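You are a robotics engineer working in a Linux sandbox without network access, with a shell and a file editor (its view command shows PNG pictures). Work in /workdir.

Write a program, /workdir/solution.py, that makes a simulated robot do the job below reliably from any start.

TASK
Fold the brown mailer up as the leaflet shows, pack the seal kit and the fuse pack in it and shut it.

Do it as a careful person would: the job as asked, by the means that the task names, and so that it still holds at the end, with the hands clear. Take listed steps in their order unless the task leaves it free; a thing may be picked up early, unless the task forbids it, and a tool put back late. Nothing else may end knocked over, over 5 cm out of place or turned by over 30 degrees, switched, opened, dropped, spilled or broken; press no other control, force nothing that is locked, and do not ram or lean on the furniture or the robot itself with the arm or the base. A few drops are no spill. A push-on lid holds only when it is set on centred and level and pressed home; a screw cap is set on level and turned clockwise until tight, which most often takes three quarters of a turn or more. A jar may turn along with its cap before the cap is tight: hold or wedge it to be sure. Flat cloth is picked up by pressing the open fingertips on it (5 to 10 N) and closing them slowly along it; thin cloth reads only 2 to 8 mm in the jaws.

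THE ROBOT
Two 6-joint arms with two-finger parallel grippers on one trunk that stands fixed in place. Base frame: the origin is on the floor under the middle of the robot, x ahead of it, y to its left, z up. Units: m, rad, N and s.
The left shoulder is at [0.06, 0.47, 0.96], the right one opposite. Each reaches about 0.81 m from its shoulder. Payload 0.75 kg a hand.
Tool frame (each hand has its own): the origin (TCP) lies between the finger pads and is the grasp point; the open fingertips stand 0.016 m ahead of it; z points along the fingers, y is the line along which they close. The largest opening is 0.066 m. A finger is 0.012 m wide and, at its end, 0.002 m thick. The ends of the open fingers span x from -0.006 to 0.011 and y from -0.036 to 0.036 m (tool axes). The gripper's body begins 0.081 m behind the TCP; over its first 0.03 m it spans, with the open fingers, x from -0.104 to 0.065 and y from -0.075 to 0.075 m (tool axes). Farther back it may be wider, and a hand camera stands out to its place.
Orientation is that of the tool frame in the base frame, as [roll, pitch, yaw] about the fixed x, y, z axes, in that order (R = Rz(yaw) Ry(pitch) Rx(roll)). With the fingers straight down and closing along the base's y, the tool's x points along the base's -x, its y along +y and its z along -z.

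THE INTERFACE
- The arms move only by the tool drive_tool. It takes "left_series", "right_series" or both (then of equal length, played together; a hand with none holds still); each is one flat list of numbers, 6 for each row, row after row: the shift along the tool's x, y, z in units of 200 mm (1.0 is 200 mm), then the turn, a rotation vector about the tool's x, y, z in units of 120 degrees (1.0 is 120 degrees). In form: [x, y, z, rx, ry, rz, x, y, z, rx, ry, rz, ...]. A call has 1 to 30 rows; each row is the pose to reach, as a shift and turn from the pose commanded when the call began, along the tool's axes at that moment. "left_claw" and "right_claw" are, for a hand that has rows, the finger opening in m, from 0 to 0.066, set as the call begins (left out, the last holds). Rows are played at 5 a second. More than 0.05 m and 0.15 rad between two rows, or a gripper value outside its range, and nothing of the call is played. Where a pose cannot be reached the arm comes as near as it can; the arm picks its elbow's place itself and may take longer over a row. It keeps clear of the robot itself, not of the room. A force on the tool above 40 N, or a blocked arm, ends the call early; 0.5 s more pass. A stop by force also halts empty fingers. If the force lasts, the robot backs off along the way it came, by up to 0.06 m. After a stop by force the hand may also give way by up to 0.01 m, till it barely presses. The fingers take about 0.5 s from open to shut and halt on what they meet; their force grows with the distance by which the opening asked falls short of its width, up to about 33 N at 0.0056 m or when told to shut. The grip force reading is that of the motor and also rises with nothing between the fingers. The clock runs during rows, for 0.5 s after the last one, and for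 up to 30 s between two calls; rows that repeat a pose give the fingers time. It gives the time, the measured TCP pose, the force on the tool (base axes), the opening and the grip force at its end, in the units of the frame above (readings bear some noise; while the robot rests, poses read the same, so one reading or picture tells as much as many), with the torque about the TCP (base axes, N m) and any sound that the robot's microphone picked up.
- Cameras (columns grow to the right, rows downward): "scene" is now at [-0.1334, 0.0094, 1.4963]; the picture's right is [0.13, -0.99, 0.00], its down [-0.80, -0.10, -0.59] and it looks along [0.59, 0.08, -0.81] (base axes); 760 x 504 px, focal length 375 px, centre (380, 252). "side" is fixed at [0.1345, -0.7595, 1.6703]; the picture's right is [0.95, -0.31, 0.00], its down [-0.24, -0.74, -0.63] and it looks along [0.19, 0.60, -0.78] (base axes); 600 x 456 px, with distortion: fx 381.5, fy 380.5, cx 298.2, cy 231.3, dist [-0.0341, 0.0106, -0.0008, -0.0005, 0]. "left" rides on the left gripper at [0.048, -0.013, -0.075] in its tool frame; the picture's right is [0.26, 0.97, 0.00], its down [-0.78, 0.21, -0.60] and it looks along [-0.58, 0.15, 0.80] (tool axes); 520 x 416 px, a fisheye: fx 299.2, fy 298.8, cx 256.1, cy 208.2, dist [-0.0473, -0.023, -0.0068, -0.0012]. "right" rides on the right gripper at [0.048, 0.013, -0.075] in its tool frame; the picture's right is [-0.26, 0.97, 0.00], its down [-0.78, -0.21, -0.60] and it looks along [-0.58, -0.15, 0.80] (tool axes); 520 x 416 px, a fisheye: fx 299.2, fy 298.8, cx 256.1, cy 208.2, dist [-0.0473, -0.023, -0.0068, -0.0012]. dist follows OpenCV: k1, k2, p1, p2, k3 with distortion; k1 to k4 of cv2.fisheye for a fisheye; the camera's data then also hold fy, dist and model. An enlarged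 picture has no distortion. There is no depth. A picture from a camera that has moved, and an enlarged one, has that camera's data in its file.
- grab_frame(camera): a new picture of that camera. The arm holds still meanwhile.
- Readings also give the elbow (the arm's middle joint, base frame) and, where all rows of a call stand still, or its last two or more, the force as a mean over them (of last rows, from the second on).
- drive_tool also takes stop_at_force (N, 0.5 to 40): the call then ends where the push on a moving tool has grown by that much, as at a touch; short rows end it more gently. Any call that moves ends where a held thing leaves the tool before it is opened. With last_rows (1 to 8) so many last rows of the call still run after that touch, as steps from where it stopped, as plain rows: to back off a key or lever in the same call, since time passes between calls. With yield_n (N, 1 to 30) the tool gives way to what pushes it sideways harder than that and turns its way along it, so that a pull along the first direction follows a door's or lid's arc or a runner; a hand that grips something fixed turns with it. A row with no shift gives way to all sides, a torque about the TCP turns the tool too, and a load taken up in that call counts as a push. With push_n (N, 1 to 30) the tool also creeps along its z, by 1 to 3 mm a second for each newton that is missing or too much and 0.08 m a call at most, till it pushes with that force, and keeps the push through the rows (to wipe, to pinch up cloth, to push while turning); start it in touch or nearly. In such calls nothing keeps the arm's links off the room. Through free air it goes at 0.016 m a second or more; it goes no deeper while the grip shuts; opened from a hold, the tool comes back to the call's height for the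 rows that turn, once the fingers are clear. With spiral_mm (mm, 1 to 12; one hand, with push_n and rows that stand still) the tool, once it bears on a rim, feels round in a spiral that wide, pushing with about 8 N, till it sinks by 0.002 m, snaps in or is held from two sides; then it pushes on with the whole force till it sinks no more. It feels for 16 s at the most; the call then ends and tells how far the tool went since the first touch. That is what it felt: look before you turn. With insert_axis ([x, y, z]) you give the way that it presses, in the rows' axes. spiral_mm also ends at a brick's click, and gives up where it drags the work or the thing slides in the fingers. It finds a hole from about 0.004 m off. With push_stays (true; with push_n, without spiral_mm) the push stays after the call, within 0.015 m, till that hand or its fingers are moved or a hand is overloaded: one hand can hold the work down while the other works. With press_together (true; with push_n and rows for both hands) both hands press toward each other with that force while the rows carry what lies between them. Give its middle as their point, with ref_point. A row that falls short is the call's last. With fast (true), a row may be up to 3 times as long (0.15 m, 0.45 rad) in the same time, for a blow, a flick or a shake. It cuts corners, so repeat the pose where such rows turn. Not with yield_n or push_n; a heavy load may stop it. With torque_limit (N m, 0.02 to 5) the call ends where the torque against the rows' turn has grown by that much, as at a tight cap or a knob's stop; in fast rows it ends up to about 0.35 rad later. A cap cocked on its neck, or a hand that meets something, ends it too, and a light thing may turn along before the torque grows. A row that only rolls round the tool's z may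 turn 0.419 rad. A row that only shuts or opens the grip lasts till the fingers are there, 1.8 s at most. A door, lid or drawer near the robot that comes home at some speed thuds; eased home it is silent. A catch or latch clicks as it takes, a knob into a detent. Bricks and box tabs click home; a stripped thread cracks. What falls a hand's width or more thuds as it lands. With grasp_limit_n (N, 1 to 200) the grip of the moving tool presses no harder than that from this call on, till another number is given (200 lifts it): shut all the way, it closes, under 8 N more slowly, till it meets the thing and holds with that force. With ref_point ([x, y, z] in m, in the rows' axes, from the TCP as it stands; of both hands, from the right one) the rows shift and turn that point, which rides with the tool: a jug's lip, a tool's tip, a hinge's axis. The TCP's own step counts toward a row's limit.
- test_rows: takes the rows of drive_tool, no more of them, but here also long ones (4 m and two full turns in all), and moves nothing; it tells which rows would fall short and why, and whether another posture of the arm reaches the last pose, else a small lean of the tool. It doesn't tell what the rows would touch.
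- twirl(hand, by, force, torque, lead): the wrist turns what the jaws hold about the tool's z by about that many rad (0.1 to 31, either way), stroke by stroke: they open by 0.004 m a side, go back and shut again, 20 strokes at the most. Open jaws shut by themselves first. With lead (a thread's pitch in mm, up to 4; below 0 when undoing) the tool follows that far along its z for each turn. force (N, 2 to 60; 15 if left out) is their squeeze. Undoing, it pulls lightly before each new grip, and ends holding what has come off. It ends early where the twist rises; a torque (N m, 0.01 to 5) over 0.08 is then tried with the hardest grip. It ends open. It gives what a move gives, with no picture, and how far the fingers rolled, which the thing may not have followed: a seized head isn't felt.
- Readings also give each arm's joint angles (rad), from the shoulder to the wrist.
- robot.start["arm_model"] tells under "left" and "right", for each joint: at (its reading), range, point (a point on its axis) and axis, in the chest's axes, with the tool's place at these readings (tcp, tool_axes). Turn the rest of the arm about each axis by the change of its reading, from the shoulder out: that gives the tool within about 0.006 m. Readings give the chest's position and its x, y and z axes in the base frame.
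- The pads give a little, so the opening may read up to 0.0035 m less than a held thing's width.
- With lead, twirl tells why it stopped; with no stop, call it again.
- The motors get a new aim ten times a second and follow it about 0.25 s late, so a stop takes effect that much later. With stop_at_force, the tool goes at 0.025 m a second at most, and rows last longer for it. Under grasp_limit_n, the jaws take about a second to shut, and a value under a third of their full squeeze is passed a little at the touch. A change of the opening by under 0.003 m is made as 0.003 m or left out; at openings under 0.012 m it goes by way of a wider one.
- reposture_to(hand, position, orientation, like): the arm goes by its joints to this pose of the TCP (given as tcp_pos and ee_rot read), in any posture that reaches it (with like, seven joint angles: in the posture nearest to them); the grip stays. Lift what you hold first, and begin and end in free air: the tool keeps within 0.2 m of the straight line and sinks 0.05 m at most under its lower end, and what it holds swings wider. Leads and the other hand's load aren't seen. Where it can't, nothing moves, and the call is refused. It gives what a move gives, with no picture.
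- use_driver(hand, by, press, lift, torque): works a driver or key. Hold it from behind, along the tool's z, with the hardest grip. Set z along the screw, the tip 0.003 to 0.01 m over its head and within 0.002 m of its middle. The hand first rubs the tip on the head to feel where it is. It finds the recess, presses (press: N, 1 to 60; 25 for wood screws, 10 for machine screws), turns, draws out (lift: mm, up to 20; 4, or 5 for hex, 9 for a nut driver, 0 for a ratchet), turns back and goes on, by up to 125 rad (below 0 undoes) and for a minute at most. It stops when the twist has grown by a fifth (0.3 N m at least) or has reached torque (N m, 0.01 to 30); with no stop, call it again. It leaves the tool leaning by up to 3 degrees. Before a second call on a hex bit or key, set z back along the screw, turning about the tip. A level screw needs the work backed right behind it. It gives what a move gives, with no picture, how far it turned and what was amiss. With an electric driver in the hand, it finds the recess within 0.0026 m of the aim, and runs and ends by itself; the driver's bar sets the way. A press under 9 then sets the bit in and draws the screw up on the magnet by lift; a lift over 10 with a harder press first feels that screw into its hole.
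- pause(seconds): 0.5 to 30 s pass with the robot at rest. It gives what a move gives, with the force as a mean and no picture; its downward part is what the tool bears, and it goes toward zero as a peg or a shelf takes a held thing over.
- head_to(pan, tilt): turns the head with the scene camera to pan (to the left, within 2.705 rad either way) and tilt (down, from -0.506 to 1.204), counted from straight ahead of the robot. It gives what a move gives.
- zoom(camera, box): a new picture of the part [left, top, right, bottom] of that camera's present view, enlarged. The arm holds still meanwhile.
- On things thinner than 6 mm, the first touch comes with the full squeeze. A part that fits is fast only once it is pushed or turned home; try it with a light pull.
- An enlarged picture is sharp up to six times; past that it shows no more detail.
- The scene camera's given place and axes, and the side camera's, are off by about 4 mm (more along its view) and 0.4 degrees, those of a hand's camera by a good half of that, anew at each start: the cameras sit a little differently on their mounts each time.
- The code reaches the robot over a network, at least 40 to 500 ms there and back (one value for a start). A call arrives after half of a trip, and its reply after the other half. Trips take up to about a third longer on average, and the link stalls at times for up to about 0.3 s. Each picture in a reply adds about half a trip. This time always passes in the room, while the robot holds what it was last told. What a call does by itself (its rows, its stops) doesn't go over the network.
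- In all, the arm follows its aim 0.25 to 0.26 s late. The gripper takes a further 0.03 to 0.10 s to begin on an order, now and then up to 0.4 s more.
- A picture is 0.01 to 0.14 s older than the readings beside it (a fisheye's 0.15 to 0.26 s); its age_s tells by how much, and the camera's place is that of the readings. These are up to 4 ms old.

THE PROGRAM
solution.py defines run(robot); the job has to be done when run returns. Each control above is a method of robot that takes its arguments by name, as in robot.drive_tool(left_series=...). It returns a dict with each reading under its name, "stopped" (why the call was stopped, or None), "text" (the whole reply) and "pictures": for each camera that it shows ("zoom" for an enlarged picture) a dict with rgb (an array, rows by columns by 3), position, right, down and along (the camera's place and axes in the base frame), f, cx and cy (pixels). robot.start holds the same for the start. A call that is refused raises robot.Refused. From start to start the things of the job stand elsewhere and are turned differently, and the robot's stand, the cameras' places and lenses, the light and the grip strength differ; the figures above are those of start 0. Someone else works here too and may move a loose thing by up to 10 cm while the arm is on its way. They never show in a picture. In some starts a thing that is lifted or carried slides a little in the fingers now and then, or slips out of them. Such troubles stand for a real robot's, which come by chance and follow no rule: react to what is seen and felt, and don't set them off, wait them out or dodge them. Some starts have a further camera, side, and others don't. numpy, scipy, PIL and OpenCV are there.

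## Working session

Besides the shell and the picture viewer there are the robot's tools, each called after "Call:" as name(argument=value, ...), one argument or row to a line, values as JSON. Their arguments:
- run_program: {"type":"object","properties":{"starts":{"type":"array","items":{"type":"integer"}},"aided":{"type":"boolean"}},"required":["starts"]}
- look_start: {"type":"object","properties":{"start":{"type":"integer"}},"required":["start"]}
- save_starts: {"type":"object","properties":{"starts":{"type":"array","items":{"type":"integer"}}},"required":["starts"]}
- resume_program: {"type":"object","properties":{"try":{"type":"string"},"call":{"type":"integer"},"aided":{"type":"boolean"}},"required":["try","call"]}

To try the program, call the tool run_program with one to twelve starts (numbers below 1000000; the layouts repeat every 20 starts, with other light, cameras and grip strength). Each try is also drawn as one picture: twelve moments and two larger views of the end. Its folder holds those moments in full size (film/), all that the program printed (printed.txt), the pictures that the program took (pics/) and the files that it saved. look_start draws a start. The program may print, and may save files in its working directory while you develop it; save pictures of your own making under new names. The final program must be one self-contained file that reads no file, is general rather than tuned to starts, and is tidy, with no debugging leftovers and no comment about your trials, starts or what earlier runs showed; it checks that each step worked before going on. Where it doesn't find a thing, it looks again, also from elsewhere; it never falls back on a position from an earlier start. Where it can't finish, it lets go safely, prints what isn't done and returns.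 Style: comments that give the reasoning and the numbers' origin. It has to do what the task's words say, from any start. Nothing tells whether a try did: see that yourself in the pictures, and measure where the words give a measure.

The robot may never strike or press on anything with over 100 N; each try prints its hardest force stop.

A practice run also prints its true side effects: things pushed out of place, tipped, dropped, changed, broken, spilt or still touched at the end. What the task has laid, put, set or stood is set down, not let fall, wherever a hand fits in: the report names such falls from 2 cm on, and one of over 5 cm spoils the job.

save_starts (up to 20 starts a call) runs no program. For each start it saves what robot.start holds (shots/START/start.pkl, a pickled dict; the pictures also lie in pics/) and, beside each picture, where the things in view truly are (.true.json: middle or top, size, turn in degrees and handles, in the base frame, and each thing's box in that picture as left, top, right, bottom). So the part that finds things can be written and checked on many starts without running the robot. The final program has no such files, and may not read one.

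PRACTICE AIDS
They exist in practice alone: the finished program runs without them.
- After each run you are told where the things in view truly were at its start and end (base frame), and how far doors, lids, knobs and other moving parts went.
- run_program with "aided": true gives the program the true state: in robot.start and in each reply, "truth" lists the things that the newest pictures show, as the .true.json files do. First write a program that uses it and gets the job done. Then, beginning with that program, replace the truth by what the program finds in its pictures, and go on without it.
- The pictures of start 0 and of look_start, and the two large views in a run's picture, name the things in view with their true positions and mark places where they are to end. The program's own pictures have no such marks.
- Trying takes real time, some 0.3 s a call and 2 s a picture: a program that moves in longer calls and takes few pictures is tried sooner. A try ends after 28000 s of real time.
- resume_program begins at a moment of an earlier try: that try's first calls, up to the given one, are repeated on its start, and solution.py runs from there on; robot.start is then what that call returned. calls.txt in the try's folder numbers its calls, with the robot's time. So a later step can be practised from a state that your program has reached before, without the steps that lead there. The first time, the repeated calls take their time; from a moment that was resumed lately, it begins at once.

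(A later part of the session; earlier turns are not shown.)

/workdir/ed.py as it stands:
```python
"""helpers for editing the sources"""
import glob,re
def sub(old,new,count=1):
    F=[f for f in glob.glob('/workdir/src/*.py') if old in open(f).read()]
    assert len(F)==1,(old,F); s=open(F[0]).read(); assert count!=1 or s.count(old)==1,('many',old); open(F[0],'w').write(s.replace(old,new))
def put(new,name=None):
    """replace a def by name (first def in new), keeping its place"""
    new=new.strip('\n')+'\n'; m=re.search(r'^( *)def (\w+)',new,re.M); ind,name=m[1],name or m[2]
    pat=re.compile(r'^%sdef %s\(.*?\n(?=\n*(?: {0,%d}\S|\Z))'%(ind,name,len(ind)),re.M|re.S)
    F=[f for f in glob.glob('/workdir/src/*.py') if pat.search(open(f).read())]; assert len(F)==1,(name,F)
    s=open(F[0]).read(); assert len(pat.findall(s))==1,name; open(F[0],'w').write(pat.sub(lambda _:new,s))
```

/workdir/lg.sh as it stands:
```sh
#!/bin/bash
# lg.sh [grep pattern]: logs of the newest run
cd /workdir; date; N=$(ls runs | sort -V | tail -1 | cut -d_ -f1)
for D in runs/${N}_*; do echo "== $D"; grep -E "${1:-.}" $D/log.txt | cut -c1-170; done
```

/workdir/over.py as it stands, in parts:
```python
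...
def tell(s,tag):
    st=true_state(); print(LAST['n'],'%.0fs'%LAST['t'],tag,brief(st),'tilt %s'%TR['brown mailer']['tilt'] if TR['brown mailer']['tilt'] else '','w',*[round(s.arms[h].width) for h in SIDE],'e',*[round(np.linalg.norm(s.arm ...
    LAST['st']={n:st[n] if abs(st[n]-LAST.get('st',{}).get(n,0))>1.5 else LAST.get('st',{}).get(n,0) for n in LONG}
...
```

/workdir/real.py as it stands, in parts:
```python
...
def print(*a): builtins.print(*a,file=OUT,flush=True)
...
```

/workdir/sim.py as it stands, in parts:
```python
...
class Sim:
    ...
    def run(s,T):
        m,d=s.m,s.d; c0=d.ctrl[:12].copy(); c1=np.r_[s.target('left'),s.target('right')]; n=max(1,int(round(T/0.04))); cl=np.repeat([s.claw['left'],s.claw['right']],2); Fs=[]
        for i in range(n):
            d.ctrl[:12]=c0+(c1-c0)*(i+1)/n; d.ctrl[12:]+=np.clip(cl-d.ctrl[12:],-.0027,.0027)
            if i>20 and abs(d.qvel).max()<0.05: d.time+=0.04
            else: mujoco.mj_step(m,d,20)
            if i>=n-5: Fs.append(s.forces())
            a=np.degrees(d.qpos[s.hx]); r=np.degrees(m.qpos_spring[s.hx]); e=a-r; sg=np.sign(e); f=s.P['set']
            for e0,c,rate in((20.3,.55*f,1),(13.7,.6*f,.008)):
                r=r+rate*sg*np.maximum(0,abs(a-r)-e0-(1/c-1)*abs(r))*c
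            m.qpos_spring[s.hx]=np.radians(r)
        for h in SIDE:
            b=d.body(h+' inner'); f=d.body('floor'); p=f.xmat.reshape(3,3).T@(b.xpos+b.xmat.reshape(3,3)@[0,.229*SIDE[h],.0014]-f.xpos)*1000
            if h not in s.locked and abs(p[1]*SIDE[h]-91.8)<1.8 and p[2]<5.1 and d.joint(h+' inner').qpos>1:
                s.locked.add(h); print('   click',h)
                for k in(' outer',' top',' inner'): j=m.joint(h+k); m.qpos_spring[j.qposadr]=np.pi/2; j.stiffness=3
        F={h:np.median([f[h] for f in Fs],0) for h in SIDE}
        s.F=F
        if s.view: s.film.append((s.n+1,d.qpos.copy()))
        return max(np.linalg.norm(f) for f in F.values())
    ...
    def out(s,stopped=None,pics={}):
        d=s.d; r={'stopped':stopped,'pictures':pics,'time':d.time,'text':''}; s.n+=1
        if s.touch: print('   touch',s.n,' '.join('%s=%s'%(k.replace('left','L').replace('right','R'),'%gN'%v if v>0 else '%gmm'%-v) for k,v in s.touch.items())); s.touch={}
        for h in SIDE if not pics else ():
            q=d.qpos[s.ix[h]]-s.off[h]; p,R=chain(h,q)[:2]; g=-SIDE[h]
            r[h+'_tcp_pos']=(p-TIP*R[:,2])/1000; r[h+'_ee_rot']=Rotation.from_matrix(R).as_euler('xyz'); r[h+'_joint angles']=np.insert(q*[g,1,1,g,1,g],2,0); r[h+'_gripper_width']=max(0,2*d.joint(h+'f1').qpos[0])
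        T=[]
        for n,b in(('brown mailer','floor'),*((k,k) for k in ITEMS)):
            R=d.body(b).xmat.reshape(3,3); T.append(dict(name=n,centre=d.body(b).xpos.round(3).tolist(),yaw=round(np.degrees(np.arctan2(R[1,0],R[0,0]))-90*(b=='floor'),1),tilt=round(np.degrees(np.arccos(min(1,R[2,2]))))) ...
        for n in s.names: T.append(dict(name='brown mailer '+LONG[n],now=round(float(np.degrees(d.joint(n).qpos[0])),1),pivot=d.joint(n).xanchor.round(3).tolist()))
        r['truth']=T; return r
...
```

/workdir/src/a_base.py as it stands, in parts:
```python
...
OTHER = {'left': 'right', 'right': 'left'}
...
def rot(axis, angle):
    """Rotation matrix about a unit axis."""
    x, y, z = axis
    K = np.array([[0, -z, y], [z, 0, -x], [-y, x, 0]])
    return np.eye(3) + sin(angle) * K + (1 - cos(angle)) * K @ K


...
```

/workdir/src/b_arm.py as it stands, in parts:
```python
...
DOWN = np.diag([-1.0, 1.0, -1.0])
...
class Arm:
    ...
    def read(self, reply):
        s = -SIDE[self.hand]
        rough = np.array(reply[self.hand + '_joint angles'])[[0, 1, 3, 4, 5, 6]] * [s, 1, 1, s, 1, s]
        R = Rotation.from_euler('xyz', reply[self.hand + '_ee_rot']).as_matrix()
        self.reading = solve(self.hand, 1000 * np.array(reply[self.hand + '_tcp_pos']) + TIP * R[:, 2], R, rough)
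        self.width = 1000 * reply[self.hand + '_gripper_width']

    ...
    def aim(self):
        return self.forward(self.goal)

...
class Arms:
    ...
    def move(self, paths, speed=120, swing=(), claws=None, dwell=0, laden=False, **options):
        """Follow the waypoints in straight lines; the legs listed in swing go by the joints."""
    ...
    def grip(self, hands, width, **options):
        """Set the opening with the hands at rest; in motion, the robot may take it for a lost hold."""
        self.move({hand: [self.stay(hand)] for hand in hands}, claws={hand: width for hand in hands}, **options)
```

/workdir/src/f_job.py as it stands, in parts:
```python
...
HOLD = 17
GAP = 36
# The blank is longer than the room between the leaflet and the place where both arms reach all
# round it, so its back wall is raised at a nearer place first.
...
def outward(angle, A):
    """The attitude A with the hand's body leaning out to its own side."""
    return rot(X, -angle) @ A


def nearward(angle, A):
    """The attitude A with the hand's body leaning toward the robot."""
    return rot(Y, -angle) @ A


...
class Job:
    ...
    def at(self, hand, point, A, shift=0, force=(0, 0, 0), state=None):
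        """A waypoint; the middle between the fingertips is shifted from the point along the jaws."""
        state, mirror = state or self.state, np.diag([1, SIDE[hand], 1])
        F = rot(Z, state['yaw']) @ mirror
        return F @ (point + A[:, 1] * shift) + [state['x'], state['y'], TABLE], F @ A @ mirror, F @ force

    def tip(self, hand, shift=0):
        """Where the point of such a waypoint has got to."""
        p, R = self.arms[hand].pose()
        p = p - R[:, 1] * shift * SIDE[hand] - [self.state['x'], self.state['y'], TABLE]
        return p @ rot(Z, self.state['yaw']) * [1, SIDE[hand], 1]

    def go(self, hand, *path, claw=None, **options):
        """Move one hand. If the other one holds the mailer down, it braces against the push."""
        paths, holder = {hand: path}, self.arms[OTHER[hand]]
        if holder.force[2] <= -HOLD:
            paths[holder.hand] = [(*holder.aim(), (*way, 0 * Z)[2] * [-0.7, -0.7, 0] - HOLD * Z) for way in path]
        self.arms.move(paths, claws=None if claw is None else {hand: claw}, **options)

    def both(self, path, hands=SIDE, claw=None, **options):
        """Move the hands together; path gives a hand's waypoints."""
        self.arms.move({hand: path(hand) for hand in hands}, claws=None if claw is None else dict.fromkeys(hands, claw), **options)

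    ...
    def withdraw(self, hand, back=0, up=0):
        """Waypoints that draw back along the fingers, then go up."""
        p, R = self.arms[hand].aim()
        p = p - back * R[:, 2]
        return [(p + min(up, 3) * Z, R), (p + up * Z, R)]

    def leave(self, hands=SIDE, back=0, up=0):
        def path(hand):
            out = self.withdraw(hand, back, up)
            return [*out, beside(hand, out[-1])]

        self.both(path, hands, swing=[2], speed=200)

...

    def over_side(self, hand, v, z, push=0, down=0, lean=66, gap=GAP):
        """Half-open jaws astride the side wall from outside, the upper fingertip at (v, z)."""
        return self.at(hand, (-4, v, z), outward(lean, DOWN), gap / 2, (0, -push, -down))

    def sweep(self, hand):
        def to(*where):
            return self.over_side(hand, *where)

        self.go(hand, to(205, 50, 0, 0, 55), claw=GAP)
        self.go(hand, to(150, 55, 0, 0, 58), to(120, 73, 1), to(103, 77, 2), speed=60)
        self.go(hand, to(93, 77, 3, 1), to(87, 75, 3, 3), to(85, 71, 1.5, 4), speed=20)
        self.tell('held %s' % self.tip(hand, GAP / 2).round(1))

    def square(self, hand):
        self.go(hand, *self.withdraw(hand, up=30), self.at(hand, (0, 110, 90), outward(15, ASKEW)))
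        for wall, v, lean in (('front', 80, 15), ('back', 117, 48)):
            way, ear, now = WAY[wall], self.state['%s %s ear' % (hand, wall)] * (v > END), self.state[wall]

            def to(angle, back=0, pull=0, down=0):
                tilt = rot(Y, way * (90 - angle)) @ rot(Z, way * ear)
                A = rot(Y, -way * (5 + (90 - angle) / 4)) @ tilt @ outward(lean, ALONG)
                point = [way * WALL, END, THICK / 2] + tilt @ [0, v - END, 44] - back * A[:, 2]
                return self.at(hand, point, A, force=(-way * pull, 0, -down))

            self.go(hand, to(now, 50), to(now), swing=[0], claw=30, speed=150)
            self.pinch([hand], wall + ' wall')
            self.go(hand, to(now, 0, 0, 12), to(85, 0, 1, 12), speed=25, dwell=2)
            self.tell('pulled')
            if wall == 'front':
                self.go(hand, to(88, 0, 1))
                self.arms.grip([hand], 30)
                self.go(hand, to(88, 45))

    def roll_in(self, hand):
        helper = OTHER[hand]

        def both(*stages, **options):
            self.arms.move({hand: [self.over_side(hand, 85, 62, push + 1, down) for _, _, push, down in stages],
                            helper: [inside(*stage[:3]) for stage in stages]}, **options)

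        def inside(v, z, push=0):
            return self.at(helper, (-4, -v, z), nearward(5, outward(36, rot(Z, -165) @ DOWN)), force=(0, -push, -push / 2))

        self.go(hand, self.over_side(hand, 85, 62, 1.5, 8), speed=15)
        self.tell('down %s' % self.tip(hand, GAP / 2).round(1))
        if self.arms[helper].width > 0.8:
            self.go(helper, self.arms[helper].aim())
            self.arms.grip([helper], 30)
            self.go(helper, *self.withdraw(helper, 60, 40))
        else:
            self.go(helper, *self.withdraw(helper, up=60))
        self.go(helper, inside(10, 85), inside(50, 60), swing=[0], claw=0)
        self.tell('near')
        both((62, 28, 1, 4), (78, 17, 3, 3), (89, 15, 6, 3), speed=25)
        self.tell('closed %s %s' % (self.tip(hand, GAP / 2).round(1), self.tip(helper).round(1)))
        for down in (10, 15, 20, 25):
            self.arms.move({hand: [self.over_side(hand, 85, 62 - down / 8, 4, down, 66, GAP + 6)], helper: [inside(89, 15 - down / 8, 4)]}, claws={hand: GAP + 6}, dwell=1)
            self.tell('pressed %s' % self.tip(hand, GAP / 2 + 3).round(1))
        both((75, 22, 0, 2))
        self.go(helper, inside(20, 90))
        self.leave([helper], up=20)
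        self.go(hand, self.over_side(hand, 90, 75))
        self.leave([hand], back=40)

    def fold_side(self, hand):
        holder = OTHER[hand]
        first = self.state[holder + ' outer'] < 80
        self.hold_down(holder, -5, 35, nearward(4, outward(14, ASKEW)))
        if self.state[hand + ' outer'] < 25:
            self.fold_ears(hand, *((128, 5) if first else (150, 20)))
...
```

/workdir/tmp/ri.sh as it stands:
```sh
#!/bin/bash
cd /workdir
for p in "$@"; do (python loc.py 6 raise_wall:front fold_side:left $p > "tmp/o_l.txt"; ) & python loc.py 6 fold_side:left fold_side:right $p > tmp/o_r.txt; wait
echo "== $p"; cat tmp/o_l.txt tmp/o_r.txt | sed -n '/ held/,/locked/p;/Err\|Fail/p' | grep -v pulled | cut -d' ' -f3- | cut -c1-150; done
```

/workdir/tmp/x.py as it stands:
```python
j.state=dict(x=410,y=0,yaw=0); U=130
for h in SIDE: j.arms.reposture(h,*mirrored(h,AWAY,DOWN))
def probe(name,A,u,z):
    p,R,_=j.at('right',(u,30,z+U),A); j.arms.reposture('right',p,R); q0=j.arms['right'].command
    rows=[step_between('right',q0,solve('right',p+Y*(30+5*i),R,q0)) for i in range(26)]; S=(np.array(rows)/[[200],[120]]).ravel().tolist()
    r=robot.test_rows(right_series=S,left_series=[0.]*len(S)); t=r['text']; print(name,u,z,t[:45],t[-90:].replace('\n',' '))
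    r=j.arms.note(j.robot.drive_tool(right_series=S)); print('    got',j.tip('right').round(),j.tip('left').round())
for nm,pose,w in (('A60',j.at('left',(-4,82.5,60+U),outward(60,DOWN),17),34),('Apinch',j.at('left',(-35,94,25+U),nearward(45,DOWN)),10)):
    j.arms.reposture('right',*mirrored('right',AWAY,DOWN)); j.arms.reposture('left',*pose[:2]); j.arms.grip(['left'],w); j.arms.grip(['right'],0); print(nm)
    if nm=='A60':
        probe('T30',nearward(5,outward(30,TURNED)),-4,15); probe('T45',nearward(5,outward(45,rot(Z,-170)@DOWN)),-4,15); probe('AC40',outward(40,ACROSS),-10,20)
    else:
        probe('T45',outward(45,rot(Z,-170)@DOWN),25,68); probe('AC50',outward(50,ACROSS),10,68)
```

```bash
cd /workdir && python - <<'E'
from ed import *
sub('''            self.tell('pressed %s' % self.tip(hand, GAP / 2 + 3).round(1))
        both((75, 22, 0, 2))
        self.go(helper, inside(20, 90))
        self.leave([helper], up=20)
        self.go(hand, self.over_side(hand, 90, 75))
        self.leave([hand], back=40)
''','''            self.tell('pressed %s' % self.tip(hand, GAP / 2 + 3).round(1))
            if self.arms.clicks >= 2:
                break
        self.arms.move({hand: [self.over_side(hand, 85, 62, 0, 4, 66, GAP + 6)], helper: [inside(80, 18), inside(20, 100)]})
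        self.leave([helper], up=20)
        self.arms.grip([hand], 56)
        self.go(hand, self.over_side(hand, 88, 78, 0, 0, 66, 56), speed=40)
        self.leave([hand], back=40)
''')
sub('''        self.go(hand, self.over_side(hand, 85, 62, 1.5, 8), speed=15)
''','''        self.arms.clicks = 0
        self.go(hand, self.over_side(hand, 85, 62, 1.5, 8), speed=15)
''')
s=open('sim.py').read()
s=s.replace("s.locked.add(h); print('   click',h)","s.locked.add(h); s.heard='click, click'").replace("'text':''}; s.n+=1","'text':''}; s.n+=1\n        if getattr(s,'heard',0): r['heard']=s.heard; s.heard=0")
open('sim.py','w').write(s)
E
tmp/ri.sh "kt=1.4 ki=0.8" | grep -v pressed
echo "h='left'; j.sweep(h); j.square('right'); j.roll_in(h); j.look('locked'); j.fold_side('right')" > tmp/x.py; python real.py stay=056_start8:160 tmp/x.py
```

```text
== kt=1.4 ki=0.8
held [-2.9 85.9 72.6] 409 -0 -0.3 | lfe=95 lbe=96 lo=92 lt=30 li=47  w 36 0 e 2 2
down [-3.  84.1 70. ] 409 -1 -0.3 | lt=39 li=55  w 36 3 e 8 2
near 410 -2 -0.3 | back=84 lt=46 li=62  w 37 0 e 6 0
closed [-2.9 83.4 64. ] [ -4.5 -87.5  17.3] 409 -1 -0.3 | front=83 lt=61 li=119  w 36 0 e 3 3
 touch 45 front/R:rail=6mm
> 45 heard click, click
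 touch 46 front/R:rail=3mm
locked 408 1 0.3 |   w 56 0 e 0 0
held [-3.5 86.1 71.9] 414 -13 0.3 | rfe=90 rbe=90 ro=90 rt=36 ri=45  w 0 36 e 2 1
down [-3.5 84.2 66.5] 414 -12 0.3 | rt=56 ri=54  w 0 37 e 2 5
near 414 -12 0.3 | ri=56  w 0 37 e 0 4
closed [-3.6 83.8 63.9] [ -5.4 -87.9  16.8] 413 -12 0.3 | rt=63 ri=117  w 0 36 e 3 2
> 33 heard click, click
 touch 34 front/L:rail=5mm
locked 413 -14 0.3 | rt=90 ri=90  w 0 56 e 0 0
```

Call:
resume_program(
  try="056_start8",
  call=160,
  aided=true,
)

```text
start 8: the program ran to its end; ended at 423 s after 26 calls; force stops 1, the hardest at 48 N; side effects: spares mailer left back ear is still touched; spares mailer left side is still touched; spares mailer left inner is still touched; picture: runs/069_start8/film.png
truly, at the start (base frame, m): brown mailer middle [0.254, -0.029, 0.741], turned -66.0 degrees; seal kit middle [0.517, 0.317, 0.749], turned 60.0 degrees; brown mailer inside top [0.257, -0.027, 0.743], turned -66.0 degrees; fuse pack middle [0.529, -0.331, 0.749], turned 45.0 degrees; brown mailer left back ear middle [0.287, 0.118, 0.741], turned to 0.0 degrees (shut 90.0, open 0.0); brown mailer left lid wing middle [0.374, 0.145, 0.741], turned to 0.0 degrees (shut 90.0, open 0.0); brown mailer back wall middle [0.337, 0.008, 0.741], turned to -0.0 degrees (shut 90.0, open 0.0); brown mailer lid middle [0.418, 0.043, 0.741], turned to -0.0 degrees (shut 90.0, open 0.0); brown mailer right wall top middle [0.32, -0.18, 0.741], turned to 0.0 degrees (shut 90.0, open 0.0); brown mailer right outer wall middle [0.306, -0.148, 0.741], turned to -0.0 degrees (shut 90.0, open 0.0); brown mailer left outer wall middle [0.201, 0.09, 0.741], turned to -0.0 degrees (shut 90.0, open 0.0); brown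 mailer right inner wall middle [0.333, -0.211, 0.741], turned to 0.0 degrees (shut 90.0, open 0.0); brown mailer left wall top middle [0.187, 0.122, 0.741], turned to 0.0 degrees (shut 90.0, open 0.0); brown mailer right back ear middle [0.384, -0.104, 0.741], turned to 0.0 degrees (shut 90.0, open 0.0); brown mailer right front ear middle [0.221, -0.176, 0.741], turned to -0.0 degrees (shut 90.0, open 0.0); brown mailer tuck flap middle [0.496, 0.077, 0.741], turned to -0.0 degrees (shut 90.0, open 0.0)
truly, at the end (base frame, m): brown mailer middle [0.409, -0.02, 0.742], turned -76.0 degrees; seal kit middle [0.421, 0.399, 0.749], turned 91.0 degrees; brown mailer inside top [0.412, -0.019, 0.743], turned -76.0 degrees; fuse pack middle [0.424, -0.393, 0.749], turned 90.0 degrees; brown mailer left back ear middle [0.421, 0.081, 0.775], turned to 89.2 degrees (shut 90.0, open 0.0); brown mailer left outer wall middle [0.385, 0.076, 0.773], turned to 88.1 degrees (shut 90.0, open 0.0); brown mailer left wall top middle [0.384, 0.077, 0.808], turned to -3.9 degrees (shut 90.0, open 0.0); brown mailer left front ear middle [0.345, 0.062, 0.778], turned to 88.9 degrees (shut 90.0, open 0.0); brown mailer left inner wall middle [0.384, 0.079, 0.842], turned to 3.2 degrees (shut 90.0, open 0.0); brown mailer back wall middle [0.47, -0.005, 0.773], turned to 82.4 degrees (shut 90.0, open 0.0); brown mailer left lid wing middle [0.472, 0.109, 0.856], turned to 0.0 degrees (shut 90.0, open 0.0); brown mailer front wall middle [0.343, -0.037, 0.772], turned to 73.6 degrees (shut 90.0, open 0.0); brown mailer lid middle [0.499, 0.002, 0.856], turned to -18.6 degrees (shut 90.0, open 0.0); brown mailer right back ear middle [0.499, -0.123, 0.771], turned to -0.4 degrees (shut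 90.0, open 0.0); brown mailer tuck flap middle [0.535, 0.011, 0.932], turned to -0.0 degrees (shut 90.0, open 0.0); brown mailer right outer wall middle [0.44, -0.146, 0.742], turned to 0.1 degrees (shut 90.0, open 0.0)
truly, parts that move: brown mailer left back ear turns from 90 (shut) to 0 (open) degrees: 0 at the start, 0 to 120.9 on the way, 89.2 at the end; brown mailer left lid wing turns from 90 (shut) to 0 (open) degrees: 0 at the start, 0 to 0 on the way, 0 at the end; brown mailer back wall turns from 90 (shut) to 0 (open) degrees: -0 at the start, -0 to 91.1 on the way, 82.4 at the end; brown mailer lid turns from 90 (shut) to 0 (open) degrees: -0 at the start, -20.6 to -0 on the way, -18.6 at the end; brown mailer right wall top turns from 90 (shut) to 0 (open) degrees: 0 at the start, -0.1 to 0 on the way, -0 at the end; brown mailer right outer wall turns from 90 (shut) to 0 (open) degrees: -0 at the start, -0 to 0.2 on the way, 0.1 at the end; brown mailer left outer wall turns from 90 (shut) to 0 (open) degrees: -0 at the start, -0 to 101.8 on the way, 88.1 at the end; brown mailer right inner wall turns from 90 (shut) to 0 (open) degrees: 0 at the start, 0 to 0 on the way, 0 at the end
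```

```bash
cd /workdir && ./lg.sh
```

```text
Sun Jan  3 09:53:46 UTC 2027
== runs/069_start8
165 384s held [-4.  84.2 71.6] 415 -1 0.0 | front=70 back=68 lid=-21 lfe=128 lbe=121 lo=100 lt=11 li=11 rfe=-9 rbe=-9  w 37 0 e 1 4
169 393s pulled 416 -5 0.3 | front=80 back=62 lfe=150 lbe=107 lo=98 lt=7  w 36 4 e 2 3
175 403s pulled 402 -33 13.5 | front=75 back=91 lfe=86 lbe=89 lo=81 lt=4 rbe=6 rw=-13  w 36 2 e 6 3
176 405s down [-11.6  86.3  48.3] 402 -33 13.5 | lfe=84 lo=75  w 36 2 e 16 3
180 413s near 404 -39 14.5 | front=74 back=84 lid=-18 lbe=86 lo=68 rbe=-0 rw=-0  w 36 0 e 16 2
181 417s closed [-12.2  83.6  50.5] [  6.2 -80.5  14. ] 403 -20 12.6 | lfe=90 lbe=90 lo=90 lt=-6 li=0  w 35 0 e 14 13
182 418s pressed [-13.2  84.8  47.9] 405 -18 13.5 |   w 42 0 e 16 13
183 420s pressed [-13.3  84.9  47.1] 405 -19 13.5 |   w 42 0 e 16 13
184 421s pressed [-14.1  84.4  45. ] 405 -19 13.5 |   w 42 0 e 17 13
STOP 185 stopped in row 3 (left hand): the force on the tool passed its limit at 48 N (the readings
FAILED stopped in row 3 (left hand): the force on the tool passed its limit at 48 N (the readings are from after the stop); the commanded pose is now the measured one
186 423s failed 409 -20 13.8 | lo=88 lt=-4 li=3  w 42 0 e 0 0
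```

```bash
cd /workdir && python - <<'E'
from ed import *
put('''
    def sweep(self, hand):
        def to(v, z, push=0, down=0, lean=33):
            return self.over_side(hand, v, z, push, down, lean)

        self.go(hand, to(205, 50), claw=GAP)
        self.go(hand, to(150, 57), to(120, 78, 1), to(100, 86, 1.5), speed=70)
        self.go(hand, to(80, 88, 1.5), to(68, 80, 1.5, 1.5), to(69, 67, 1, 2.5, 40), speed=35)
        self.tell('held %s' % self.tip(hand, GAP / 2).round(1))
''')
sub('GAP = 36\n','GAP = 40\n')
s=open('src/f_job.py').read(); s=s.replace('over_side(hand, 85, 62','over_side(hand, 83.5, 61'); open('src/f_job.py','w').write(s)
E
tmp/ri.sh "kt=1.4 ki=0.8" | grep -v pressed; python real.py stay=056_start8:160 tmp/x.py
```

```text
== kt=1.4 ki=0.8
held [-2.7 69.3 70.6] 409 -0 -0.3 | lfe=89 lbe=89 lo=89 lt=25 li=68  w 40 0 e 4 2
 touch 35 L:d405/L wing=4mm
 touch 36 L:d405/L wing=4mm
down [-2.1 87.6 62.9] 410 -1 0.0 | lfe=87 lo=76 lt=35 li=86  w 41 3 e 5 2
near 410 -2 0.0 | back=86  w 41 0 e 4 0
 touch 41 front/R:rail=1mm
closed [-4.4 83.9 60.3] [ -6.6 -88.9  13.9] 407 -1 -0.3 | lfe=90 lo=90 lt=54 li=126 tilt 7 w 40 0 e 1 3
 touch 42 front/R:rail=6mm
 touch 44 table/L:rail=6mm
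 touch 45 table/L:rail=4mm
> 45 heard click, click
 touch 46 table/L:rail=4mm front/R:rail=5mm
 touch 47 table/L:rail=6mm
 touch 48 table/L:rail=5mm
 touch 49 table/L:rail=5mm
locked 406 1 -0.3 | back=83 lt=90  w 56 0 e 0 0
held [-3.3 68.1 70.7] 414 -13 0.3 | rfe=90 rbe=90 ro=90 rt=25 ri=67  w 0 40 e 2 4
down [-2.1 87.  62.3] 414 -12 0.3 | rfe=88 rbe=88 ro=78 rt=36 ri=87  w 0 41 e 2 4
near 414 -12 0.3 |   w 0 41 e 0 4
 touch 30 front/L:rail=4mm
closed [-4.  84.2 60.4] [ -6.6 -89.3  14.8] 412 -12 0.0 | rfe=90 rbe=90 ro=90 rt=54 ri=126 tilt 7 w 0 40 e 3 1
 touch 33 table/R:rail=6mm
 touch 34 table/R:rail=4mm
> 34 heard click, click
 touch 35 table/R:rail=4mm front/L:rail=6mm
 touch 36 table/R:rail=6mm
 touch 37 table/R:rail=5mm
 touch 38 table/R:rail=5mm
locked 410 -15 0.6 | rt=90  w 0 56 e 0 0
```

Call:
resume_program(
  try="056_start8",
  call=160,
  aided=true,
)

```text
start 8: the program ran to its end; ended at 511 s after 59 calls; force stops 1, the hardest at 45 N; side effects: spares mailer left front ear is still touched; spares mailer right side is still touched; spares mailer right inner is still touched; picture: runs/070_start8/film.png
truly, at the start (base frame, m): brown mailer middle [0.254, -0.029, 0.741], turned -66.0 degrees; seal kit middle [0.517, 0.317, 0.749], turned 60.0 degrees; brown mailer inside top [0.257, -0.027, 0.743], turned -66.0 degrees; fuse pack middle [0.529, -0.331, 0.749], turned 45.0 degrees; brown mailer left back ear middle [0.287, 0.118, 0.741], turned to 0.0 degrees (shut 90.0, open 0.0); brown mailer left lid wing middle [0.374, 0.145, 0.741], turned to 0.0 degrees (shut 90.0, open 0.0); brown mailer back wall middle [0.337, 0.008, 0.741], turned to -0.0 degrees (shut 90.0, open 0.0); brown mailer lid middle [0.418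, 0.043, 0.741], turned to -0.0 degrees (shut 90.0, open 0.0); brown mailer right wall top middle [0.32, -0.18, 0.741], turned to 0.0 degrees (shut 90.0, open 0.0); brown mailer right outer wall middle [0.306, -0.148, 0.741], turned to -0.0 degrees (shut 90.0, open 0.0); brown mailer left outer wall middle [0.201, 0.09, 0.741], turned to -0.0 degrees (shut 90.0, open 0.0); brown mailer right inner wall middle [0.333, -0.211, 0.741], turned to 0.0 degrees (shut 90.0, open 0.0); brown mailer left wall top middle [0.187, 0.122, 0.741], turned to 0.0 degrees (shut 90.0, open 0.0); brown mailer right back ear middle [0.384, -0.104, 0.741], turned to 0.0 degrees (shut 90.0, open 0.0); brown mailer right front ear middle [0.221, -0.176, 0.741], turned to -0.0 degrees (shut 90.0, open 0.0); brown mailer tuck flap middle [0.496, 0.077, 0.741], turned to -0.0 degrees (shut 90.0, open 0.0)
truly, at the end (base frame, m): brown mailer middle [0.407, -0.001, 0.741], turned -79.0 degrees; seal kit middle [0.421, 0.399, 0.749], turned 91.0 degrees; brown mailer inside top [0.41, 0.0, 0.743], turned -79.0 degrees; fuse pack middle [0.424, -0.393, 0.749], turned 90.0 degrees; brown mailer right wall top middle [0.424, -0.094, 0.807], turned to 50.9 degrees (shut 90.0, open 0.0); brown mailer right inner wall middle [0.418, -0.061, 0.808], turned to 40.8 degrees (shut 90.0, open 0.0); brown mailer right outer wall middle [0.424, -0.097, 0.773], turned to 90.5 degrees (shut 90.0, open 0.0); brown mailer right front ear middle [0.389, -0.099, 0.774], turned to 92.0 degrees (shut 90.0, open 0.0); brown mailer left front ear middle [0.35, 0.066, 0.773], turned to 135.5 degrees (shut 90.0, open 0.0); brown mailer right back ear middle [0.468, -0.082, 0.779], turned to 98.8 degrees (shut 90.0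, open 0.0); brown mailer left inner wall middle [0.384, 0.121, 0.814], turned to 50.6 degrees (shut 90.0, open 0.0); brown mailer left outer wall middle [0.384, 0.119, 0.763], turned to 43.0 degrees (shut 90.0, open 0.0); brown mailer left wall top middle [0.38, 0.142, 0.788], turned to 40.2 degrees (shut 90.0, open 0.0); brown mailer front wall middle [0.346, -0.012, 0.773], turned to 85.7 degrees (shut 90.0, open 0.0); brown mailer left back ear middle [0.434, 0.112, 0.778], turned to 65.4 degrees (shut 90.0, open 0.0); brown mailer back wall middle [0.476, 0.012, 0.771], turned to 68.2 degrees (shut 90.0, open 0.0)
truly, parts that move: brown mailer left back ear turns from 90 (shut) to 0 (open) degrees: 0 at the start, 0 to 113.9 on the way, 65.4 at the end; brown mailer left lid wing turns from 90 (shut) to 0 (open) degrees: 0 at the start, 0 to 0 on the way, 0 at the end; brown mailer back wall turns from 90 (shut) to 0 (open) degrees: -0 at the start, -0 to 89.7 on the way, 68.2 at the end; brown mailer lid turns from 90 (shut) to 0 (open) degrees: -0 at the start, -20.6 to -0 on the way, -20.5 at the end; brown mailer right wall top turns from 90 (shut) to 0 (open) degrees: 0 at the start, -0.1 to 50.9 on the way, 50.9 at the end; brown mailer right outer wall turns from 90 (shut) to 0 (open) degrees: -0 at the start, -0 to 96.6 on the way, 90.5 at the end; brown mailer left outer wall turns from 90 (shut) to 0 (open) degrees: -0 at the start, -0 to 97 on the way, 43 at the end; brown mailer right inner wall turns from 90 (shut) to 0 (open) degrees: 0 at the start, 0 to 41.5 on the way, 40.8 at the end
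```

```bash
cd /workdir && ./lg.sh
```

```text
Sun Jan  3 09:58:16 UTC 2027
== runs/070_start8
165 384s held [-3.4 66.9 70. ] 415 -1 0.0 | front=71 back=68 lid=-21 lfe=113 lbe=113 lo=97 lt=50 li=30 rfe=-9 rbe=-9  w 40 0 e 4 4
169 393s pulled 414 -1 -0.3 | front=88 lfe=93 lbe=99 lo=90 li=42  w 40 3 e 3 1
175 403s pulled 414 -1 0.0 | front=91 lfe=90 lbe=90 lt=52  w 40 2 e 2 3
176 405s down [-4.2 82.9 58.2] 414 -1 0.0 | lo=84 lt=74 li=50  w 44 2 e 3 3
180 413s near 415 -2 0.3 | back=90 tilt 1 w 43 0 e 2 3
181 417s closed [-5.2 84.5 57.3] [  4.7 -81.9  14.9] 417 0 1.2 | lo=89 lt=78 li=91 tilt 6 w 42 0 e 4 11
182 419s pressed [-6.2 82.3 56.6] 417 2 1.8 |  tilt 2 w 49 0 e 4 9
183 421s pressed [-6. 82. 56.] 417 2 1.8 |  tilt 1 w 50 0 e 4 9
184 422s pressed [-5.8 81.5 55.5] 417 2 1.8 |  tilt 1 w 51 0 e 4 10
185 424s pressed [-5.8 81.1 54.7] 417 2 1.8 |   w 52 0 e 4 10
191 435s locked 418 -3 2.6 | front=88 back=83 lfe=85 lbe=81 lo=54 lt=44 li=53  w 56 0 e 4 2
196 455s ear 418 -3 2.6 | back=72 lfe=84 lbe=69 lo=46 lt=49 li=60 rbe=126  w 0 0 e 2 2
199 464s ear 418 -3 2.6 | front=74 lfe=74 rfe=139 rbe=66  w 0 0 e 2 5
202 469s ears 418 -3 2.6 | rfe=74  w 0 0 e 2 1
204 474s   z -0.2 418 -3 2.6 |   w 0 66 e 2 3
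205 477s   met [-1.5 -0.3  0.3] 418 -3 2.6 |   w 0 66 e 2 1
207 484s pried 418 -3 2.6 | rt=4 ri=9  w 0 66 e 2 1
212 496s free 418 -3 2.6 | back=69 lbe=68 rbe=69 ro=47  w 0 40 e 2 1
215 504s held [-3.4 66.8 69.6] 418 -3 2.6 | rfe=112 rbe=113 ro=96 rt=51 ri=30  w 0 40 e 2 3
STOP 218 stopped in row 1 (left hand): the force on the tool passed its limit at 45 N (the readings
FAILED stopped in row 1 (left hand): the force on the tool passed its limit at 45 N (the readings are from after the stop); the commanded pose is now the measured one
219 511s failed 407 -1 10.5 | front=86 lfe=136 lbe=65 lo=43 lt=40 li=51 rfe=92 rbe=99 ro=90 ri=41  w 19 40 e 0 0
```

```bash
cd /workdir && python - <<'E'
from ed import *
put('''
    def over_side(self, hand, v, z, push=0, down=0, lean=66, gap=GAP):
        """Half-open jaws astride the side wall from outside, the upper fingertip at (v, z)."""
        return self.at(hand, (-1, v, z), outward(lean, nearward(5, DOWN)), gap / 2, (0, -push, -down))
''')
put('''
    def sweep(self, hand):
        def to(v, z, push=0, down=0, lean=33):
            return self.over_side(hand, v, z, push, down, lean, 40)

        self.go(hand, to(205, 50), claw=40)
        self.go(hand, to(150, 57), to(120, 78, 1), to(100, 86, 1.5), speed=70)
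        self.go(hand, to(80, 88, 1.5), to(68, 80, 1.5, 1.5), to(69, 67, 1, 2.5, 40), speed=35)
        self.tell('held %s' % self.tip(hand, 20).round(1))
''')
sub('GAP = 40\n','GAP = 32\n')
put('''
    def roll_in(self, hand):
        helper = OTHER[hand]

        def both(*stages, **options):
            self.arms.move({hand: [self.over_side(hand, 86.5, z, push + 1.5, down) for _, _, push, z, down in stages],
                            helper: [inside(*stage[:3]) for stage in stages]}, **options)

        def inside(v, z, push=0):
            return self.at(helper, (-1, -v, z), nearward(2, outward(36, rot(Z, -168) @ DOWN)), force=(0, -push, 0))

        self.arms.clicks = 0
        self.arms.grip([hand], GAP)
        self.go(hand, self.over_side(hand, 86.5, 71, 3, 3), self.over_side(hand, 86.5, 64, 3, 8), speed=15)
        self.tell('down %s' % self.tip(hand, GAP / 2).round(1))
        if self.arms[helper].width > 0.8:
            self.go(helper, self.arms[helper].aim())
            self.arms.grip([helper], 30)
            self.go(helper, *self.withdraw(helper, 60, 40))
        else:
            self.go(helper, *self.withdraw(helper, up=60))
        self.go(helper, inside(10, 85), inside(50, 65), swing=[0], claw=0)
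        self.tell('near')
        both((62, 28, 1, 64, 5), (75, 14, 3, 65, 3), (89, 18, 6, 67, 2), speed=25)
        self.tell('closed %s %s' % (self.tip(hand, GAP / 2).round(1), self.tip(helper).round(1)))
        for down in (10, 15, 20, 24):
            both((89, 16 - down / 6, 4, 65 - down / 6, down), dwell=1)
            self.tell('pressed %s' % self.tip(hand, GAP / 2).round(1))
            if self.arms.clicks >= 2:
                break
        both((80, 18, 0, 65, 3), (20, 100, 0, 65, 3))
        self.leave([helper], up=20)
        self.go(hand, self.over_side(hand, 87, 67))
        self.arms.grip([hand], 56)
        self.leave([hand], back=40)
''')
sub('''            self.go(hand, to(now, 0, 0, 12), to(85''','''            self.go(hand, to(now, 0, 0, 12), to(85''')
E
tmp/ri.sh "kt=1.4 ki=0.8"; echo "h='left'; j.sweep(h); j.square('right'); j.roll_in(h); j.look('locked'); assert j.arms.clicks; j.fold_side('right')" > tmp/x.py; python real.py stay=056_start8:160 tmp/x.py
```

```text
== kt=1.4 ki=0.8
held [ 0.5 69.5 70.5] 409 -0 -0.3 | lfe=89 lbe=90 lo=89 lt=26 li=68  w 40 0 e 4 2
down [-1.  85.2 70.9] 409 -2 0.0 | lo=90 lt=27 li=68  w 32 3 e 7 2
near 409 -2 0.3 | back=85 lt=36 li=69  w 33 0 e 5 0
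closed [-1.6 86.6 65.2] [ -1.7 -89.4  20.9] 409 0 0.6 | lt=55 li=124  w 32 0 e 2 3
pressed [-1.4 86.9 64.6] 409 1 0.6 | lt=58 li=122  w 33 0 e 1 5
pressed [-1.2 87.  63.9] 409 1 0.6 | lt=62 li=118  w 33 0 e 1 4
pressed [-1.  87.  63.2] 409 1 0.6 | lt=66 li=114  w 33 0 e 2 4
pressed [-0.9 87.3 62.2] 409 0 0.9 | lt=74 li=106 tilt 1 w 34 0 e 1 3
locked 414 -25 2.9 | front=80 back=77 lfe=78 lbe=75 lo=47 lt=35 li=67 rbe=-6  w 56 0 e 0 0
held [-0.3 68.3 70.6] 414 -13 0.3 | rfe=90 rbe=90 ro=90 rt=27 ri=66  w 0 40 e 2 4
down [ 0.6 86.3 73. ] 414 -12 0.3 | rt=22 ri=60  w 0 32 e 2 9
near 414 -12 0.6 | rt=32 ri=68  w 0 33 e 0 6
closed [-0.9 86.9 65.6] [ -2.2 -89.7  20.9] 413 -14 -0.3 | rt=55 ri=125  w 0 32 e 3 1
pressed [-0.7 87.2 64.9] 413 -14 -0.3 | rt=57  w 0 32 e 5 2
pressed [-0.6 87.3 64.1] 414 -14 -0.3 | rt=60 ri=120  w 0 33 e 5 2
pressed [-0.4 87.3 63.3] 414 -14 -0.3 | rt=65 ri=115  w 0 33 e 4 2
pressed [-0.3 87.6 62.4] 414 -14 -0.3 | rt=73 ri=108 tilt 1 w 0 34 e 3 2
locked 419 6 -2.6 | rfe=84 rbe=86 ro=50 rt=34 ri=67  w 0 56 e 0 0
```

```bash
cd /workdir && python - <<'E'
from ed import *
sub('''            both((89, 16 - down / 6, 4, 65 - down / 6, down), dwell=1)
''','''            both((89, 16 - down / 6, 3, 62 - down / 6, down), dwell=1, claws={hand: GAP + 6})
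''')
sub("both((80, 18, 0, 65, 3), (20, 100, 0, 65, 3))","both((80, 18, 0, 61, 3), (20, 100, 0, 61, 3))")
sub("self.over_side(hand, 87, 67))","self.over_side(hand, 87, 63))")
E
tmp/ri.sh "kt=1.4 ki=0.8"; python real.py stay=056_start8:160 tmp/x.py
```

```text
== kt=1.4 ki=0.8
held [ 0.5 69.5 70.5] 409 -0 -0.3 | lfe=89 lbe=90 lo=89 lt=26 li=68  w 40 0 e 4 2
down [-1.  85.2 70.9] 409 -2 0.0 | lo=90 lt=27 li=68  w 32 3 e 7 2
near 409 -2 0.3 | back=85 lt=36 li=69  w 33 0 e 5 0
closed [-1.6 86.6 65.2] [ -1.7 -89.4  20.9] 409 0 0.6 | lt=55 li=124  w 32 0 e 2 3
pressed [-2.6 87.2 60.3] 408 2 0.9 | lt=58 li=122  w 39 0 e 2 5
pressed [-2.3 87.3 59.6] 409 2 0.9 | lt=62 li=118  w 39 0 e 1 5
pressed [-2.1 87.5 58.6] 409 2 0.9 | lt=69 li=111 tilt 1 w 39 0 e 1 4
pressed [-1.9 87.7 57.5] 409 2 0.6 | lt=77 li=104 tilt 1 w 39 0 e 2 4
locked 412 -15 2.0 | front=80 back=77 lfe=78 lbe=75 lo=48 lt=37 li=67 rbe=-6  w 56 0 e 0 0
held [-0.3 68.3 70.6] 414 -13 0.3 | rfe=90 rbe=90 ro=90 rt=27 ri=66  w 0 40 e 2 4
down [ 0.6 86.3 73. ] 414 -12 0.3 | rt=22 ri=60  w 0 32 e 2 9
near 414 -12 0.6 | rt=32 ri=68  w 0 33 e 0 6
closed [-0.9 86.9 65.6] [ -2.2 -89.7  20.9] 413 -14 -0.3 | rt=55 ri=125  w 0 32 e 3 1
pressed [-2.2 87.4 60.4] 413 -15 -0.3 | rt=57 ri=123  w 0 39 e 5 1
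pressed [-2.  87.4 59.7] 413 -15 -0.3 | rt=61 ri=119  w 0 39 e 5 1
pressed [-1.8 87.6 58.8] 413 -15 -0.3 | rt=68 ri=112 tilt 1 w 0 39 e 4 1
pressed [-1.6 87.9 57.5] 413 -15 0.0 | rt=77 ri=104 tilt 1 w 0 39 e 4 2
locked 418 0 -2.0 | rfe=85 rbe=86 ro=50 rt=37 ri=68  w 0 56 e 0 0
```

Call:
resume_program(
  try="056_start8",
  call=160,
  aided=true,
)

```text
start 8: the program ran to its end; ended at 440 s after 33 calls; force stops 0; side effects: none; picture: runs/071_start8/film.png
truly, at the start (base frame, m): brown mailer middle [0.254, -0.029, 0.741], turned -66.0 degrees; seal kit middle [0.517, 0.317, 0.749], turned 60.0 degrees; brown mailer inside top [0.257, -0.027, 0.743], turned -66.0 degrees; fuse pack middle [0.529, -0.331, 0.749], turned 45.0 degrees; brown mailer left back ear middle [0.287, 0.118, 0.741], turned to 0.0 degrees (shut 90.0, open 0.0); brown mailer left lid wing middle [0.374, 0.145, 0.741], turned to 0.0 degrees (shut 90.0, open 0.0); brown mailer back wall middle [0.337, 0.008, 0.741], turned to -0.0 degrees (shut 90.0, open 0.0); brown mailer lid middle [0.418, 0.043, 0.741], turned to -0.0 degrees (shut 90.0, open 0.0); brown mailer right wall top middle [0.32, -0.18, 0.741], turned to 0.0 degrees (shut 90.0, open 0.0); brown mailer right outer wall middle [0.306, -0.148, 0.741], turned to -0.0 degrees (shut 90.0, open 0.0); brown mailer left outer wall middle [0.201, 0.09, 0.741], turned to -0.0 degrees (shut 90.0, open 0.0); brown mailer right inner wall middle [0.333, -0.211, 0.741], turned to 0.0 degrees (shut 90.0, open 0.0); brown mailer left wall top middle [0.187, 0.122, 0.741], turned to 0.0 degrees (shut 90.0, open 0.0); brown mailer right back ear middle [0.384, -0.104, 0.741], turned to 0.0 degrees (shut 90.0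, open 0.0); brown mailer right front ear middle [0.221, -0.176, 0.741], turned to -0.0 degrees (shut 90.0, open 0.0); brown mailer tuck flap middle [0.496, 0.077, 0.741], turned to -0.0 degrees (shut 90.0, open 0.0)
truly, at the end (base frame, m): brown mailer middle [0.421, -0.008, 0.741], turned -86.0 degrees; seal kit middle [0.421, 0.399, 0.749], turned 91.0 degrees; brown mailer inside top [0.425, -0.007, 0.743], turned -86.0 degrees; fuse pack middle [0.424, -0.393, 0.749], turned 90.0 degrees; brown mailer right inner wall middle [0.434, -0.206, 0.742], turned to -0.0 degrees (shut 90.0, open 0.0); brown mailer right wall top middle [0.431, -0.172, 0.742], turned to -0.0 degrees (shut 90.0, open 0.0); brown mailer left wall top middle [0.412, 0.125, 0.796], turned to 57.6 degrees (shut 90.0, open 0.0); brown mailer right front ear middle [0.365, -0.133, 0.772], turned to -7.9 degrees (shut 90.0, open 0.0); brown mailer left inner wall middle [0.414, 0.097, 0.816], turned to 35.8 degrees (shut 90.0, open 0.0); brown mailer right outer wall middle [0.429, -0.137, 0.742], turned to 0.0 degrees (shut 90.0, open 0.0); brown mailer right lid wing middle [0.524, -0.112, 0.854], turned to -1.3 degrees (shut 90.0, open 0.0); brown mailer left lid wing middle [0.509, 0.109, 0.855], turned to 0.0 degrees (shut 90.0, open 0.0); brown mailer left outer wall middle [0.413, 0.108, 0.768], turned to 55.1 degrees (shut 90.0, open 0.0); brown mailer right back ear middle [0.496, -0.124, 0.771], turned to -9.2 degrees (shut 90.0, open 0.0); brown mailer left front ear middle [0.381, 0.087, 0.773], turned to 85.8 degrees (shut 90.0, open 0.0); brown mailer left back ear middle [0.452, 0.093, 0.775], turned to 81.7 degrees (shut 90.0, open 0.0)
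truly, parts that move: brown mailer left back ear turns from 90 (shut) to 0 (open) degrees: 0 at the start, 0 to 117.6 on the way, 81.7 at the end; brown mailer left lid wing turns from 90 (shut) to 0 (open) degrees: 0 at the start, 0 to 0 on the way, 0 at the end; brown mailer back wall turns from 90 (shut) to 0 (open) degrees: -0 at the start, -0 to 91.2 on the way, 82.7 at the end; brown mailer lid turns from 90 (shut) to 0 (open) degrees: -0 at the start, -21.6 to -0 on the way, -21.4 at the end; brown mailer right wall top turns from 90 (shut) to 0 (open) degrees: 0 at the start, -0.1 to 0 on the way, -0 at the end; brown mailer right outer wall turns from 90 (shut) to 0 (open) degrees: -0 at the start, -0 to 0.1 on the way, 0 at the end; brown mailer left outer wall turns from 90 (shut) to 0 (open) degrees: -0 at the start, -0 to 98.5 on the way, 55.1 at the end; brown mailer right inner wall turns from 90 (shut) to 0 (open) degrees: 0 at the start, 0 to 0 on the way, -0 at the end
```

```bash
cd /workdir && ./lg.sh
```

```text
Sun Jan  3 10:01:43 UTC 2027
== runs/071_start8
165 384s held [-0.9 66.4 69.8] 415 -1 0.0 | front=70 back=68 lid=-21 lfe=117 lbe=117 lo=98 lt=49 li=30 rfe=-9 rbe=-9  w 40 0 e 4 4
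169 393s pulled 415 -1 0.3 | front=81 lfe=150 lbe=113 li=35  w 40 4 e 3 3
175 403s pulled 415 -2 0.3 | front=90 back=67 lfe=90 lbe=90 lo=90 lt=51 li=46  w 40 2 e 2 2
STOP 176 stopped in row 2 (left hand): the held thing left the tool; the commanded pose is now the 
178 409s down [-0.9 87.  61.5] 415 -2 0.6 | lo=86 lt=86 li=34  w 35 2 e 3 3
182 418s near 415 -2 0.9 | back=91 li=32  w 35 0 e 3 4
183 421s closed [-2.7 88.3 61.8] [ 13.3 -79.2  21.5] 421 2 4.4 | lo=89 lt=97 li=64  w 33 0 e 6 18
184 424s pressed [-3.2 88.3 54.7] 423 4 6.1 |   w 42 0 e 6 18
185 425s pressed [-3.  88.  53.8] 423 4 6.1 |   w 43 0 e 6 18
186 426s pressed [-2.6 87.7 52.5] 423 4 6.1 |   w 44 0 e 6 19
187 428s pressed [-1.9 87.9 50.9] 423 4 6.1 |  tilt 2 w 44 0 e 7 18
193 440s locked 421 -8 3.8 | back=83 lfe=86 lbe=82 lo=55 lt=58 li=36  w 56 0 e 1 2
Traceback (most recent call last):
  File "solution.py", line 1129, in run
    h='left'; j.sweep(h); j.square('right'); j.roll_in(h); j.look('locked'); assert j.arms.clicks; j.fold_side('right')
                                                                                    ^^^^^^^^^^^^^
AssertionError
```

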